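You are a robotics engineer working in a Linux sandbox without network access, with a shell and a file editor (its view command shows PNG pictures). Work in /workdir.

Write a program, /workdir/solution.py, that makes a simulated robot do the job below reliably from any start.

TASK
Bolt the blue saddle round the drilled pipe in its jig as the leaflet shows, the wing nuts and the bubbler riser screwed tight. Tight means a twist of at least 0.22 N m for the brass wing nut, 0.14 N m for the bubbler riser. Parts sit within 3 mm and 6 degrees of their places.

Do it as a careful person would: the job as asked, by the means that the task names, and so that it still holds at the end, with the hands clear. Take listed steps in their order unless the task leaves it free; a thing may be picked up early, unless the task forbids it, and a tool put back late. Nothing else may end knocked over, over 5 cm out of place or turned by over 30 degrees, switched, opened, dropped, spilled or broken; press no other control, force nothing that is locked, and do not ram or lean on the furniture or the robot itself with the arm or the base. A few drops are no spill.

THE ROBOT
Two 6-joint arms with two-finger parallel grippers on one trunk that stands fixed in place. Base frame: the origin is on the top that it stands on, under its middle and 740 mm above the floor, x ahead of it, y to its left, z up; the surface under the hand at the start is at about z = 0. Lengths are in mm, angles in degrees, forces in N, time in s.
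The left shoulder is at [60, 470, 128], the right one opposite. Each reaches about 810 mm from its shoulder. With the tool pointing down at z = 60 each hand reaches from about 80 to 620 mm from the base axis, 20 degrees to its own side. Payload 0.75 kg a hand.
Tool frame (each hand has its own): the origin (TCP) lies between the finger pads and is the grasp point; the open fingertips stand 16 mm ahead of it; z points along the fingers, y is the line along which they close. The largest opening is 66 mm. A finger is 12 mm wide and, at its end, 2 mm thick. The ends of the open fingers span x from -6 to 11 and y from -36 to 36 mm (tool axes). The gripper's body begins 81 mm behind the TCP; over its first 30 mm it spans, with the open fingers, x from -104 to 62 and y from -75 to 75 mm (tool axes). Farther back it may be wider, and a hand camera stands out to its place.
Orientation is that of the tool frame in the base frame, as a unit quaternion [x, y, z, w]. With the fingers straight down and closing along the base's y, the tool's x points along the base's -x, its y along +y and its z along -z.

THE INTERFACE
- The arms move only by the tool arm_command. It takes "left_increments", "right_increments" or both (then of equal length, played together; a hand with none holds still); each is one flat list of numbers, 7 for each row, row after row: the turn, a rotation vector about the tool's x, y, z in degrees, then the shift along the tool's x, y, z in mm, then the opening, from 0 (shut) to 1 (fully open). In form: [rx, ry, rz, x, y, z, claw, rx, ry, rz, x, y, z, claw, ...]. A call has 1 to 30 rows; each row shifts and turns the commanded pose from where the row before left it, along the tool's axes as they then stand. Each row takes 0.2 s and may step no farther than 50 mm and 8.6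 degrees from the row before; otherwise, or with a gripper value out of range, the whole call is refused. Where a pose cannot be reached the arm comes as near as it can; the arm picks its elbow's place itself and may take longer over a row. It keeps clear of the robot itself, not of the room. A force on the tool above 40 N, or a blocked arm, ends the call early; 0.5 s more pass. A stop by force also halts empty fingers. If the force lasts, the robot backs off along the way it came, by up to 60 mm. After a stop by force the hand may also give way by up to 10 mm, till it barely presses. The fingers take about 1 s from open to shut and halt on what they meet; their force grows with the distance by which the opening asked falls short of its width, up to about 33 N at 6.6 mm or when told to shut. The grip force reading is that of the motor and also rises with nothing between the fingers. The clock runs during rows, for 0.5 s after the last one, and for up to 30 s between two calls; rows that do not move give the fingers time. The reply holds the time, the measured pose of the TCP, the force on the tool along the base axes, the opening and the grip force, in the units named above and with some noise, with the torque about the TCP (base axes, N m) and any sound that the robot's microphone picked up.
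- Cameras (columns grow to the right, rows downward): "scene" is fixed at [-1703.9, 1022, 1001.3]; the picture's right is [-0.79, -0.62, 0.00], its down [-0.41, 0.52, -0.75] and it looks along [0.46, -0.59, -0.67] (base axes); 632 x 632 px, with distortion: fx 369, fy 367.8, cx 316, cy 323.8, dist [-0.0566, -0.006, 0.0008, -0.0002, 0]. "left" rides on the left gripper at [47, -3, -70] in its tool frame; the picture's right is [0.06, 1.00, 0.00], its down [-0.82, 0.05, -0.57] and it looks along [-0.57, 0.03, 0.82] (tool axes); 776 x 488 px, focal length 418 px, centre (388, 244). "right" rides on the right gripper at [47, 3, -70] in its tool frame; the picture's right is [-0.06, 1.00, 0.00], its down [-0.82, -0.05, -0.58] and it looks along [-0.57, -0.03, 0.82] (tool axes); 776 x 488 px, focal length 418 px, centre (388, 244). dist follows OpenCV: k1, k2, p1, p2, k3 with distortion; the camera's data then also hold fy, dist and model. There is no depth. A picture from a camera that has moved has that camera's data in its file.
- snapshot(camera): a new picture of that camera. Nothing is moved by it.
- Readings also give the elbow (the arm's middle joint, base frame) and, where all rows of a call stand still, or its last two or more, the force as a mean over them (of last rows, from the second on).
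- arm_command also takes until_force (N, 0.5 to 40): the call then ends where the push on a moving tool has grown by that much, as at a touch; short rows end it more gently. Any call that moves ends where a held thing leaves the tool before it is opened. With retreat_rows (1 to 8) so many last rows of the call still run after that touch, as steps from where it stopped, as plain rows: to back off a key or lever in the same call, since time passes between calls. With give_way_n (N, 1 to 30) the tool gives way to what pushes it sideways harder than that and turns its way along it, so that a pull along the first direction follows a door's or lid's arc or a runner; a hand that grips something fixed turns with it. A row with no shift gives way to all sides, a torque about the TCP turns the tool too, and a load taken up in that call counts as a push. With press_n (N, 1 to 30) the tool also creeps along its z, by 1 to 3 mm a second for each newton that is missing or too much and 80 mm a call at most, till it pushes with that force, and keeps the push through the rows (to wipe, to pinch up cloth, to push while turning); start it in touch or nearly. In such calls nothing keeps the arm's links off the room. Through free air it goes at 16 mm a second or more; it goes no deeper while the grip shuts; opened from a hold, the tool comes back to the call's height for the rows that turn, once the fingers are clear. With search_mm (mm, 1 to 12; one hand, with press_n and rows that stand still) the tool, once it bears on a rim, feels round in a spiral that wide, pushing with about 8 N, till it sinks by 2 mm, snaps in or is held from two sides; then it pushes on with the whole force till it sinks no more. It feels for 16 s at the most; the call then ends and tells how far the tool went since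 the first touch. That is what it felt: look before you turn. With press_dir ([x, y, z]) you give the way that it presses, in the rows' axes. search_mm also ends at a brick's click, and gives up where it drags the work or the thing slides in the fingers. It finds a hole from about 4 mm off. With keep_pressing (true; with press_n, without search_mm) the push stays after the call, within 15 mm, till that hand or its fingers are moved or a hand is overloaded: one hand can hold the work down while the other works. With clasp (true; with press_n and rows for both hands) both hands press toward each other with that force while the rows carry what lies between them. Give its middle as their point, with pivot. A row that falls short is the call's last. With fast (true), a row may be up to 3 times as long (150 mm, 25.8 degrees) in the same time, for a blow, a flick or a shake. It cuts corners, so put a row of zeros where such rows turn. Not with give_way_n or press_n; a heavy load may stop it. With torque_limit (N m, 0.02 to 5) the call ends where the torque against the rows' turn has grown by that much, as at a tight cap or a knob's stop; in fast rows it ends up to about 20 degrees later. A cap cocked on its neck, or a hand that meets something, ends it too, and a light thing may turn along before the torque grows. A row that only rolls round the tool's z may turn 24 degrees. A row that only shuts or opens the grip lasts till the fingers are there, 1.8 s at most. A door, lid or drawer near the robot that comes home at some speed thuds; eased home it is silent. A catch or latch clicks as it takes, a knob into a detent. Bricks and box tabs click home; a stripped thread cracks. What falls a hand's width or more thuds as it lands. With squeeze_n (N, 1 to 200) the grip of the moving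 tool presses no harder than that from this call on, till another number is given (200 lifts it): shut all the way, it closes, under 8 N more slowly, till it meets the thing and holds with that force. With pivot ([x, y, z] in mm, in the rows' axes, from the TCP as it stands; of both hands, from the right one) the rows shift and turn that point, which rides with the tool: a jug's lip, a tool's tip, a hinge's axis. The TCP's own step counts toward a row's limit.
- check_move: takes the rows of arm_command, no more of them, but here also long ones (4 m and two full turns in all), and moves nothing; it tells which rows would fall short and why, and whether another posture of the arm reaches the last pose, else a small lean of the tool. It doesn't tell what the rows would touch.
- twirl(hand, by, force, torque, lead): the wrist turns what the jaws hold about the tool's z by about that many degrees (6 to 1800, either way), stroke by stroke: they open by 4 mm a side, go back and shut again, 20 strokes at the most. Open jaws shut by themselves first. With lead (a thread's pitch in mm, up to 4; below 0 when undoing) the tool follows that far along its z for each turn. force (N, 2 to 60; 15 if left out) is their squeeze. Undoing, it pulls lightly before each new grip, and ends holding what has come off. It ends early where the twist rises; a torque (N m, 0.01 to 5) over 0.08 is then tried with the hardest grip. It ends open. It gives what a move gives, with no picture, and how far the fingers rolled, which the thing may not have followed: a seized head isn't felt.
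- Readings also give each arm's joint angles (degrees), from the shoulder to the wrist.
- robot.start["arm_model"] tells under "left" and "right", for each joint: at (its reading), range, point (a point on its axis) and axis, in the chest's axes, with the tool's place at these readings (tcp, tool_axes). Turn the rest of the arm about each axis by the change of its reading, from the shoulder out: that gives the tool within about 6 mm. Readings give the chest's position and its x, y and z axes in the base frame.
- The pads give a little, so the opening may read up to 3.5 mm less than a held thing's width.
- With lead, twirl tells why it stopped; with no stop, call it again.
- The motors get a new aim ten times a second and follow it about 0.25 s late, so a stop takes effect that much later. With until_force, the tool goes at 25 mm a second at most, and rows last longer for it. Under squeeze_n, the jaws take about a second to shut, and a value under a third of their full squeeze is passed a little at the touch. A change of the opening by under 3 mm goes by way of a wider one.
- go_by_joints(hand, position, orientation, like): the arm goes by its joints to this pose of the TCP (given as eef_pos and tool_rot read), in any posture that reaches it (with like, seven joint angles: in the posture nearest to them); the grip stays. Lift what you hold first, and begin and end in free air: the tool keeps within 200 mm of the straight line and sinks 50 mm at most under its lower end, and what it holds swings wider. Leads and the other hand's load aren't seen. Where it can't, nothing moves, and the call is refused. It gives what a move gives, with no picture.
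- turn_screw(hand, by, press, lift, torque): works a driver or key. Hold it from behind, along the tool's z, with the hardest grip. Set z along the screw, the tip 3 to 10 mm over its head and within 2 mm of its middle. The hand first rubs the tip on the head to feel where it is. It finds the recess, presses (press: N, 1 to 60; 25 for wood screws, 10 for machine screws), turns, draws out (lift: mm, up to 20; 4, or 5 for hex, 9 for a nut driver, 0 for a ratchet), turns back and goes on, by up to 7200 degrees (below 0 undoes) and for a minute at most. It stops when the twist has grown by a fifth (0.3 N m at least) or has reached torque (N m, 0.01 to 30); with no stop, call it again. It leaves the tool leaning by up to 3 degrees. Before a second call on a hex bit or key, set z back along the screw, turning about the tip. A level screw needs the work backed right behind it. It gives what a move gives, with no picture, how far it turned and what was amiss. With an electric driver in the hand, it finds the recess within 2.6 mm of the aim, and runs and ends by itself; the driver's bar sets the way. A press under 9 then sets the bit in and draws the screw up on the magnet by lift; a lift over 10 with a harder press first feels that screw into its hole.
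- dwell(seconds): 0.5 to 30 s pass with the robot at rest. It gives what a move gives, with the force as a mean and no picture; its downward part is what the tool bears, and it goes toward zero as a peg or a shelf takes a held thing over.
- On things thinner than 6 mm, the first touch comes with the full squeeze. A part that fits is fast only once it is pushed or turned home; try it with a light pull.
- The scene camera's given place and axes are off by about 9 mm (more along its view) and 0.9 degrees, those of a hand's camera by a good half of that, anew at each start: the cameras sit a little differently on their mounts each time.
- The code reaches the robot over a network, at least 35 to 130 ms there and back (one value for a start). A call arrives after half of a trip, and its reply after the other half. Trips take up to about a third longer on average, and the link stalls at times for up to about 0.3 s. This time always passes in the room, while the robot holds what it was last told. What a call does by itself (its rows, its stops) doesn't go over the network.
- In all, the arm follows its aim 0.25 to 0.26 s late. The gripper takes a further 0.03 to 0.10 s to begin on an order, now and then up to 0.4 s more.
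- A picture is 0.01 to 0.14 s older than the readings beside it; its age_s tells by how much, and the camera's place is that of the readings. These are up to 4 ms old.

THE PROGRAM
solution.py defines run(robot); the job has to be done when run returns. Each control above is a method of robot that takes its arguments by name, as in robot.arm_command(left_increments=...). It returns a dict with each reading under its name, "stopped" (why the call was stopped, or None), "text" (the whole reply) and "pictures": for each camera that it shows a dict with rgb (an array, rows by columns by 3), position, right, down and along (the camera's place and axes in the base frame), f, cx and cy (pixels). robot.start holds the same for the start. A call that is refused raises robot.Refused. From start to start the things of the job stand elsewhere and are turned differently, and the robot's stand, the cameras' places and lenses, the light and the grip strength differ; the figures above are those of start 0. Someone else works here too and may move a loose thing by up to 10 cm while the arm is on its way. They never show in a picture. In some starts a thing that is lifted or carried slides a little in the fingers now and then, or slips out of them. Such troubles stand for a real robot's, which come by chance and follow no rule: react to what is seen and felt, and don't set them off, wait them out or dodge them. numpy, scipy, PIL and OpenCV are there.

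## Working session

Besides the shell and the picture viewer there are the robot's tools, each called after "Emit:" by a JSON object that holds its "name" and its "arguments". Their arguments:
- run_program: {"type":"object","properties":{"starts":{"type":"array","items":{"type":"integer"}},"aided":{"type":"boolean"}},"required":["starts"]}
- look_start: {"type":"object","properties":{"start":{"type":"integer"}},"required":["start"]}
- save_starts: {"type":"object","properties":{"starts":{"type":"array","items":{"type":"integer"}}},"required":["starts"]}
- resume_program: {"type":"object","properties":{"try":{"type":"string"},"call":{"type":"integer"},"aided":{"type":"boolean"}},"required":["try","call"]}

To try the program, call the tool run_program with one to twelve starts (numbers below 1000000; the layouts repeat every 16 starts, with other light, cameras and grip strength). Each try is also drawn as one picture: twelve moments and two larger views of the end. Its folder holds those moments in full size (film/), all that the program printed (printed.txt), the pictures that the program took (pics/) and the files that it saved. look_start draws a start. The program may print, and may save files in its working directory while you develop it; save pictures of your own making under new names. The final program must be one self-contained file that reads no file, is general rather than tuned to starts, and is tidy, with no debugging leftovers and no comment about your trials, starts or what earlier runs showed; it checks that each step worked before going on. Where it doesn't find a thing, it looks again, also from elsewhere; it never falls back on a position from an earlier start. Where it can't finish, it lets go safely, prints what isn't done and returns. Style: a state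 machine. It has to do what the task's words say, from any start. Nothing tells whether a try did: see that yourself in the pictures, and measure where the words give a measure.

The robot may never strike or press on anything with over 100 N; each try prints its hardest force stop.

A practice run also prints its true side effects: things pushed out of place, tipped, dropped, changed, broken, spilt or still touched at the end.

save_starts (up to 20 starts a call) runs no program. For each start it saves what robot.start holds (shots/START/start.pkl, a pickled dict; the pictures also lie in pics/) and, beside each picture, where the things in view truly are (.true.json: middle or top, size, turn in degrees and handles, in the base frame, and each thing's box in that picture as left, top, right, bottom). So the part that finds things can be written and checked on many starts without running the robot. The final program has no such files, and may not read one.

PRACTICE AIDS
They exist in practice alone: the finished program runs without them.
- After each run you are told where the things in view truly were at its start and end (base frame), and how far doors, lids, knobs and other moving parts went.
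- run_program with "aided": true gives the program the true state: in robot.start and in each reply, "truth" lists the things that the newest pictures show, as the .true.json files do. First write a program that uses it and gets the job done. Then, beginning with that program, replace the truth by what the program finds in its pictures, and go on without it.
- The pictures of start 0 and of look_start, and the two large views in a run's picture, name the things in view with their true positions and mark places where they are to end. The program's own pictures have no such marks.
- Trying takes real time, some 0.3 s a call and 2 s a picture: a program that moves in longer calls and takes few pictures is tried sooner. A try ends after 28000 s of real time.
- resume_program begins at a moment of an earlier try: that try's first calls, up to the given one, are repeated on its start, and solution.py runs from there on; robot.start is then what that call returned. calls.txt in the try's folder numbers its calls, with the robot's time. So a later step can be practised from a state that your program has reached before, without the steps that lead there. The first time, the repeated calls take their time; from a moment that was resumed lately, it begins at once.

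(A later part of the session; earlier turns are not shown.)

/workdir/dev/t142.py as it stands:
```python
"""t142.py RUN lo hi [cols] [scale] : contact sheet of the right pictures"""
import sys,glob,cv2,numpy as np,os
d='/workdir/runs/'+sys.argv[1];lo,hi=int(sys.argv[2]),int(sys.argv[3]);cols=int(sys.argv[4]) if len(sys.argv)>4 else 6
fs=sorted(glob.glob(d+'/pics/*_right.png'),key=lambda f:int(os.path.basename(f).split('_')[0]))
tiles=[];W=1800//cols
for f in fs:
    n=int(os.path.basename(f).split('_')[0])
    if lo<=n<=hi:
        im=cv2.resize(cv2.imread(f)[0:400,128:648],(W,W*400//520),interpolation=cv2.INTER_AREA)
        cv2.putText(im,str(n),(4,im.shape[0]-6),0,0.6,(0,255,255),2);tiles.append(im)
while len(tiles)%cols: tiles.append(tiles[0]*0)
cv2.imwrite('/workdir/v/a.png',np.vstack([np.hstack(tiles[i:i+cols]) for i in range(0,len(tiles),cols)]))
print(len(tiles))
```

View /workdir/v/s2034.png

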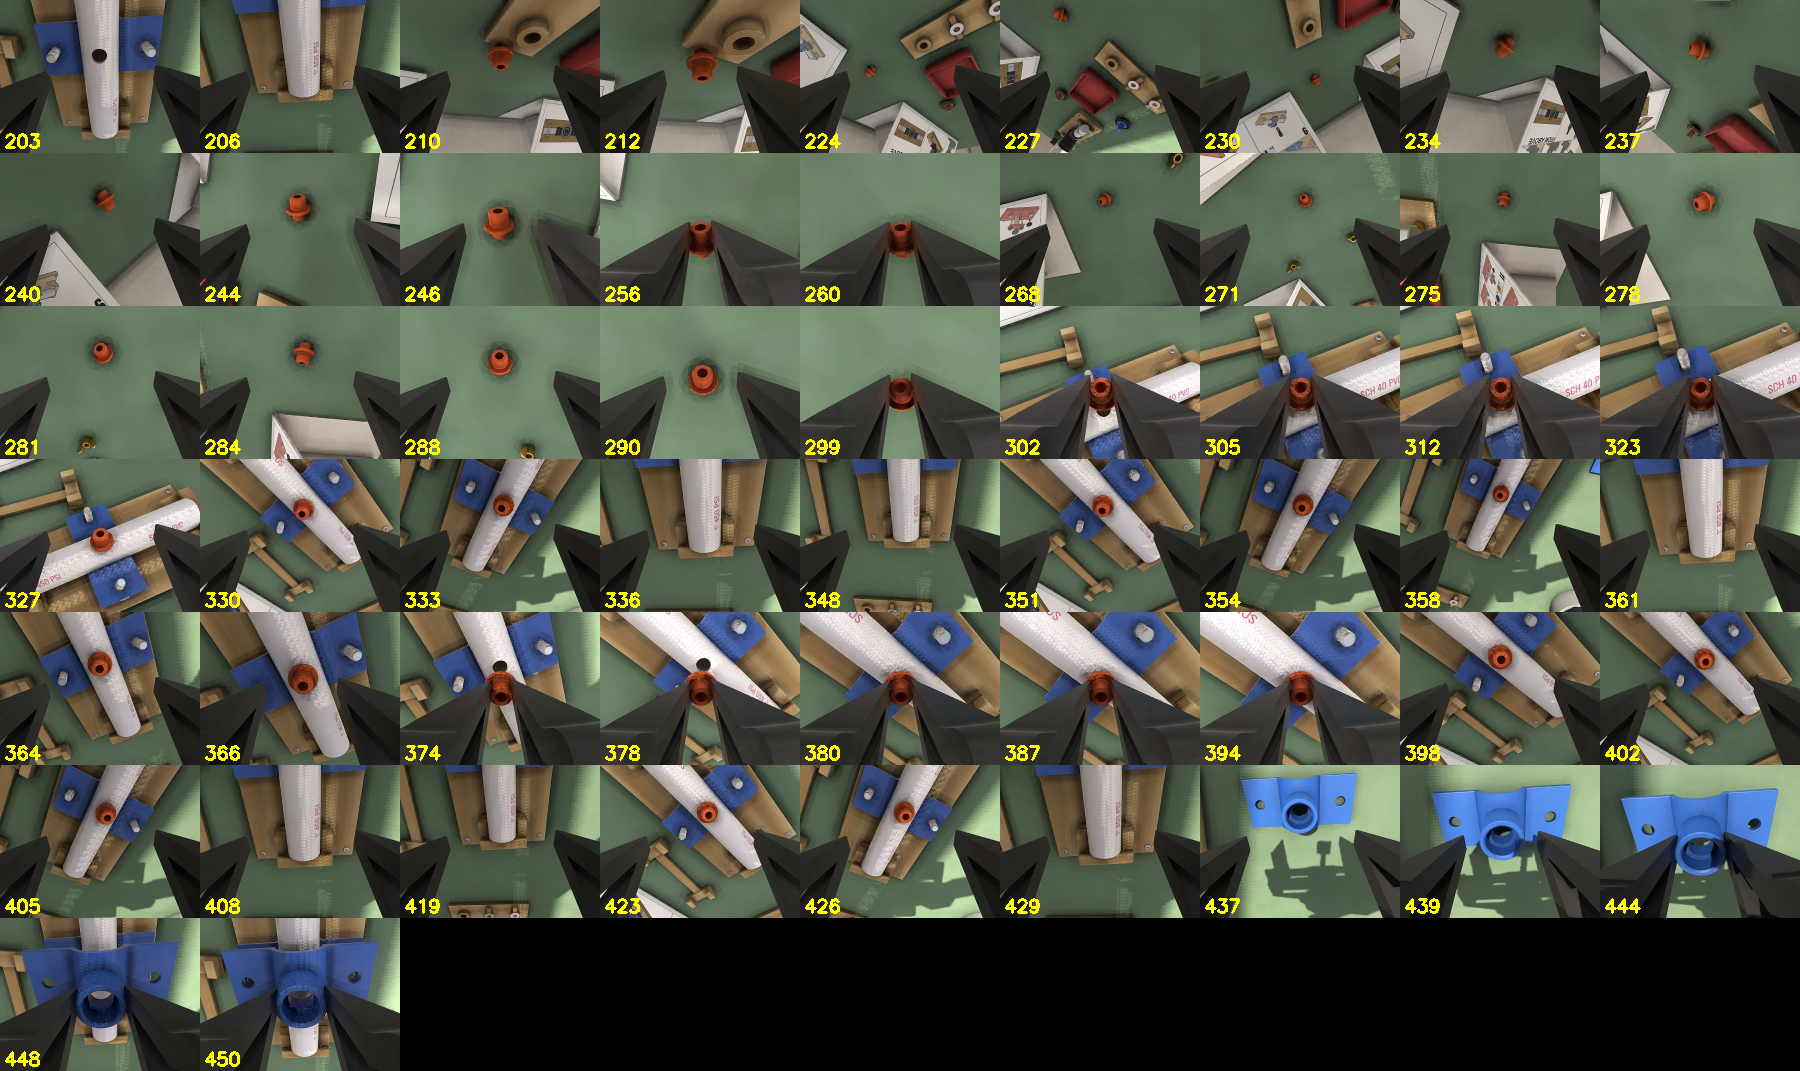

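View /workdir/v/s2037.png

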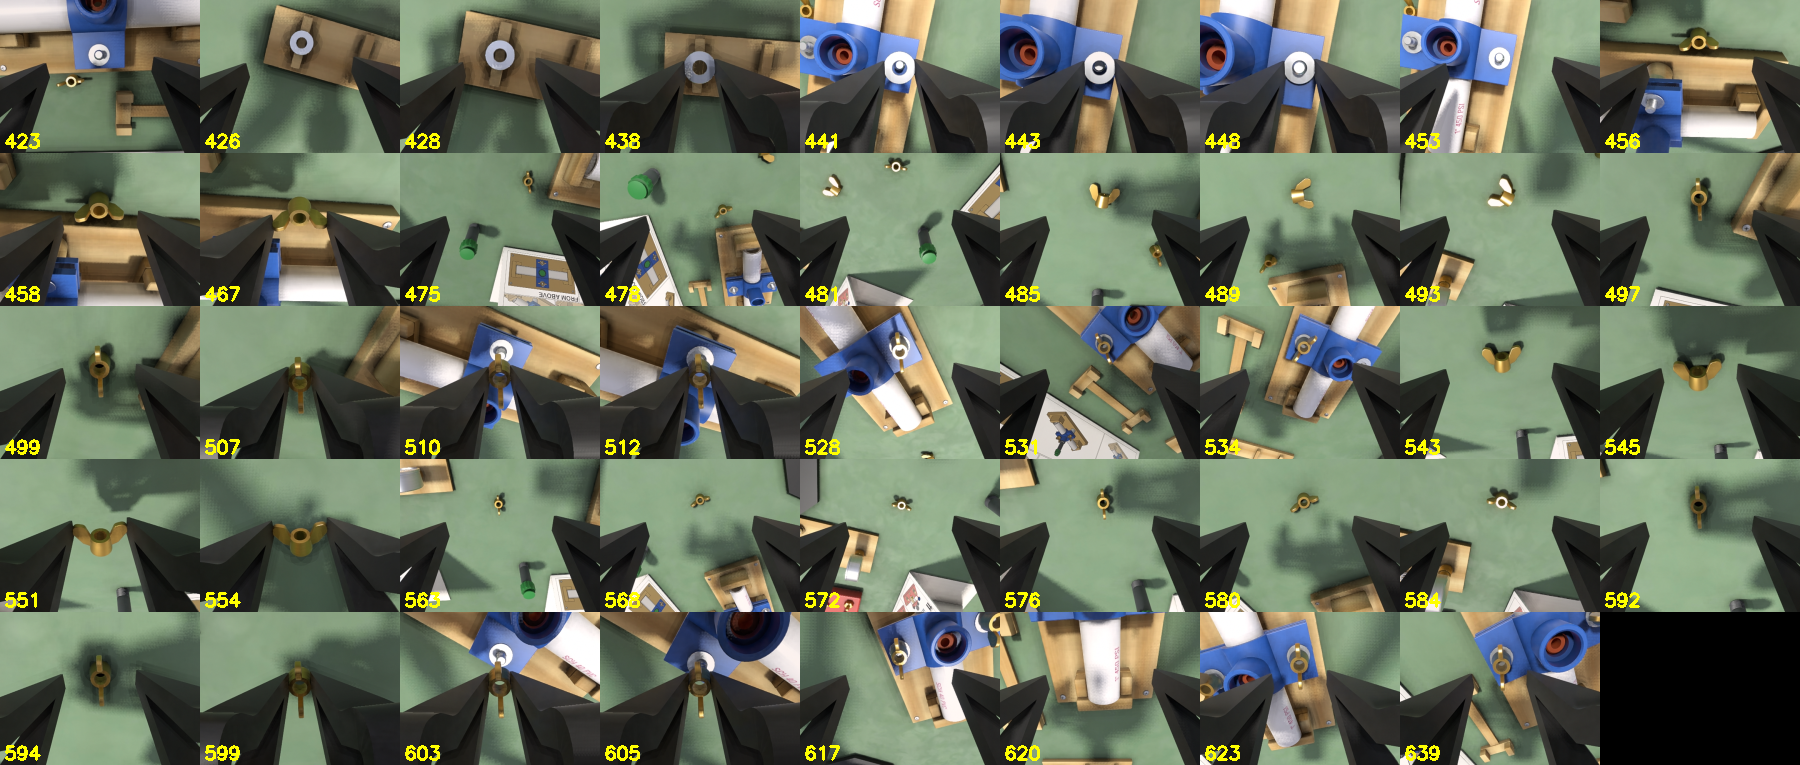

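View /workdir/v/s2027.png

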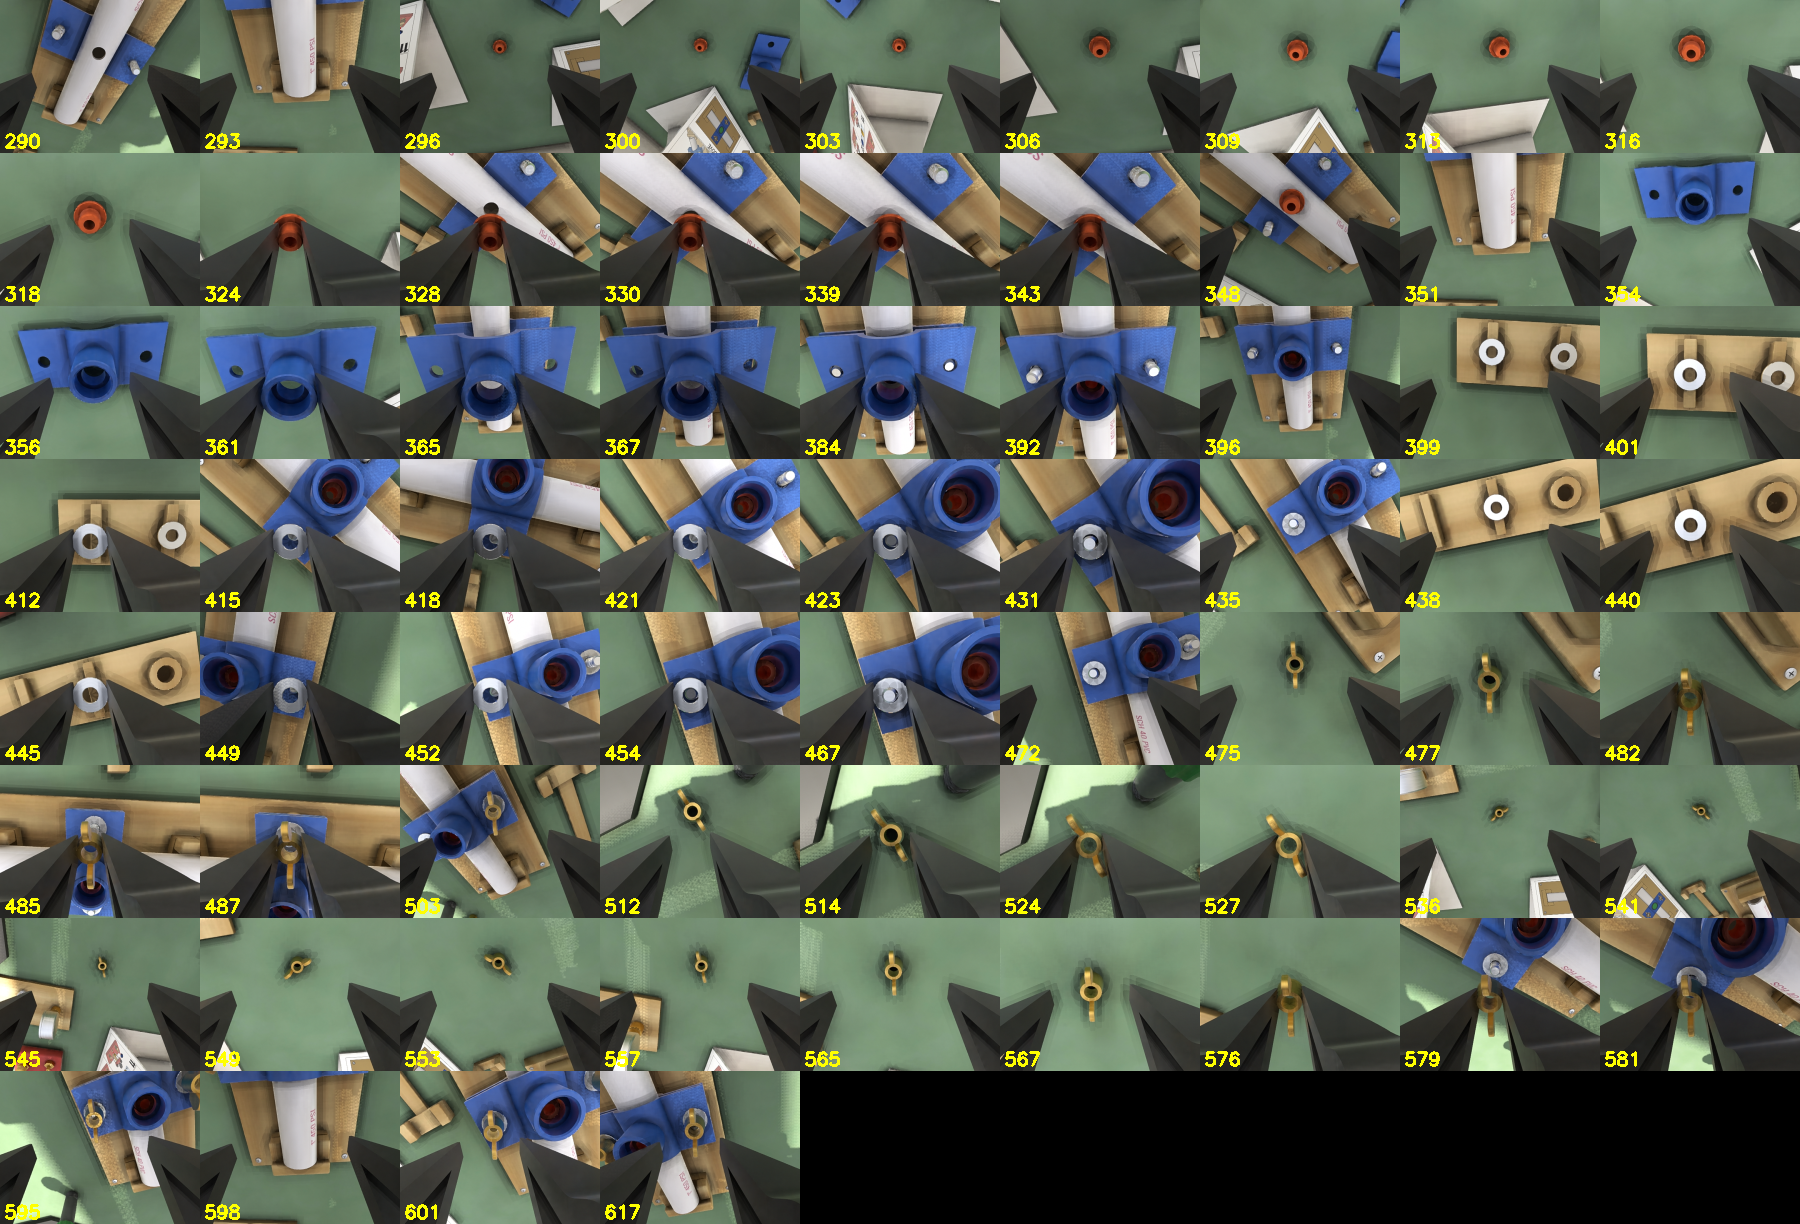

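```bash
cd /workdir; python3 dev/t142.py 042_start2027 195 292 7; grep -v -E "s (arm_command|go_by_joints|snapshot)$" runs/042_start2027/calls.txt | head; grep -l "lie true" runs/04[23]_*/printed.txt | wc -l; cmp solution.py keep/solution_042.py && echo same
```

```text
21
80 107.5 s check_move
81 107.6 s check_move
83 109.2 s check_move
110 138.5 s check_move
111 138.6 s check_move
113 139.7 s check_move
459 563.0 s check_move
460 563.1 s check_move
462 564.6 s check_move
486 593.1 s check_move
10
same
```

View /workdir/v/a.png

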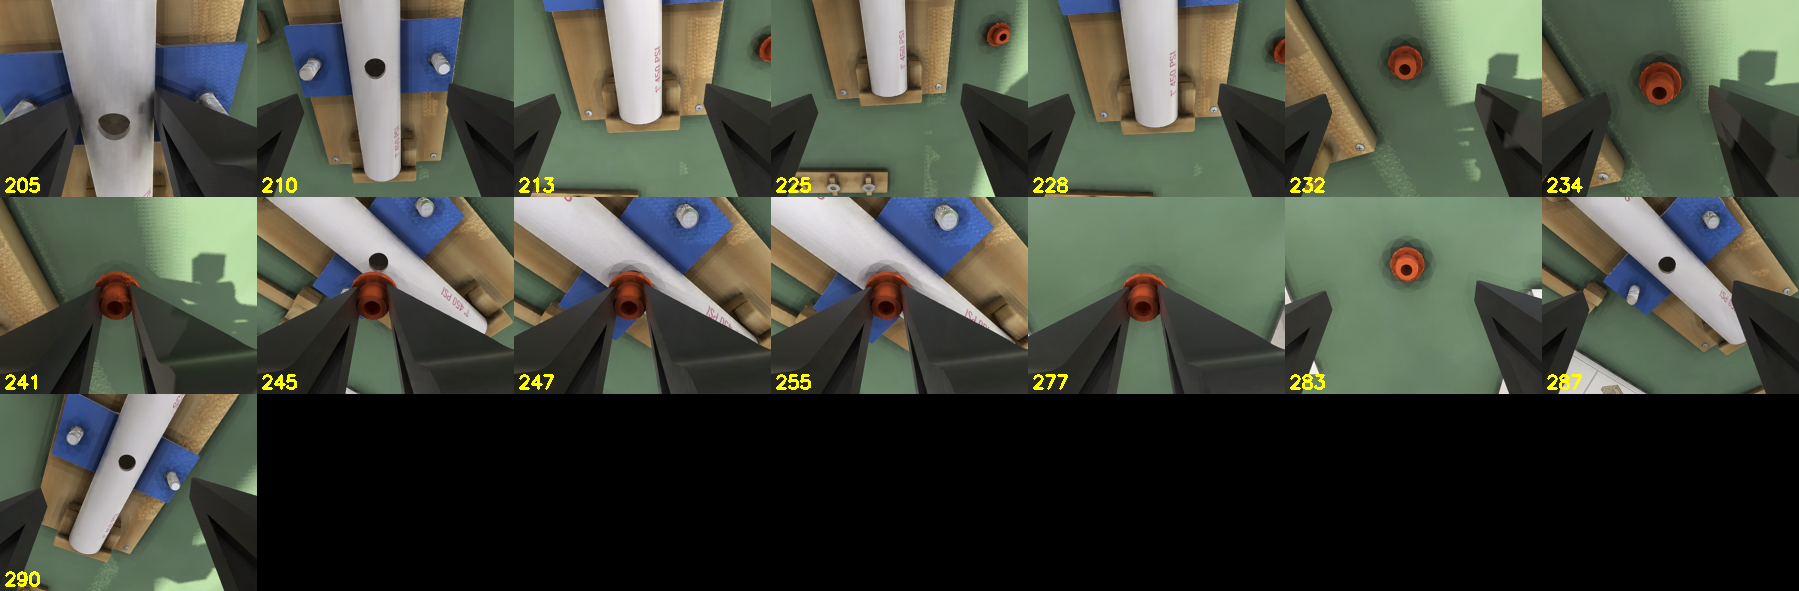

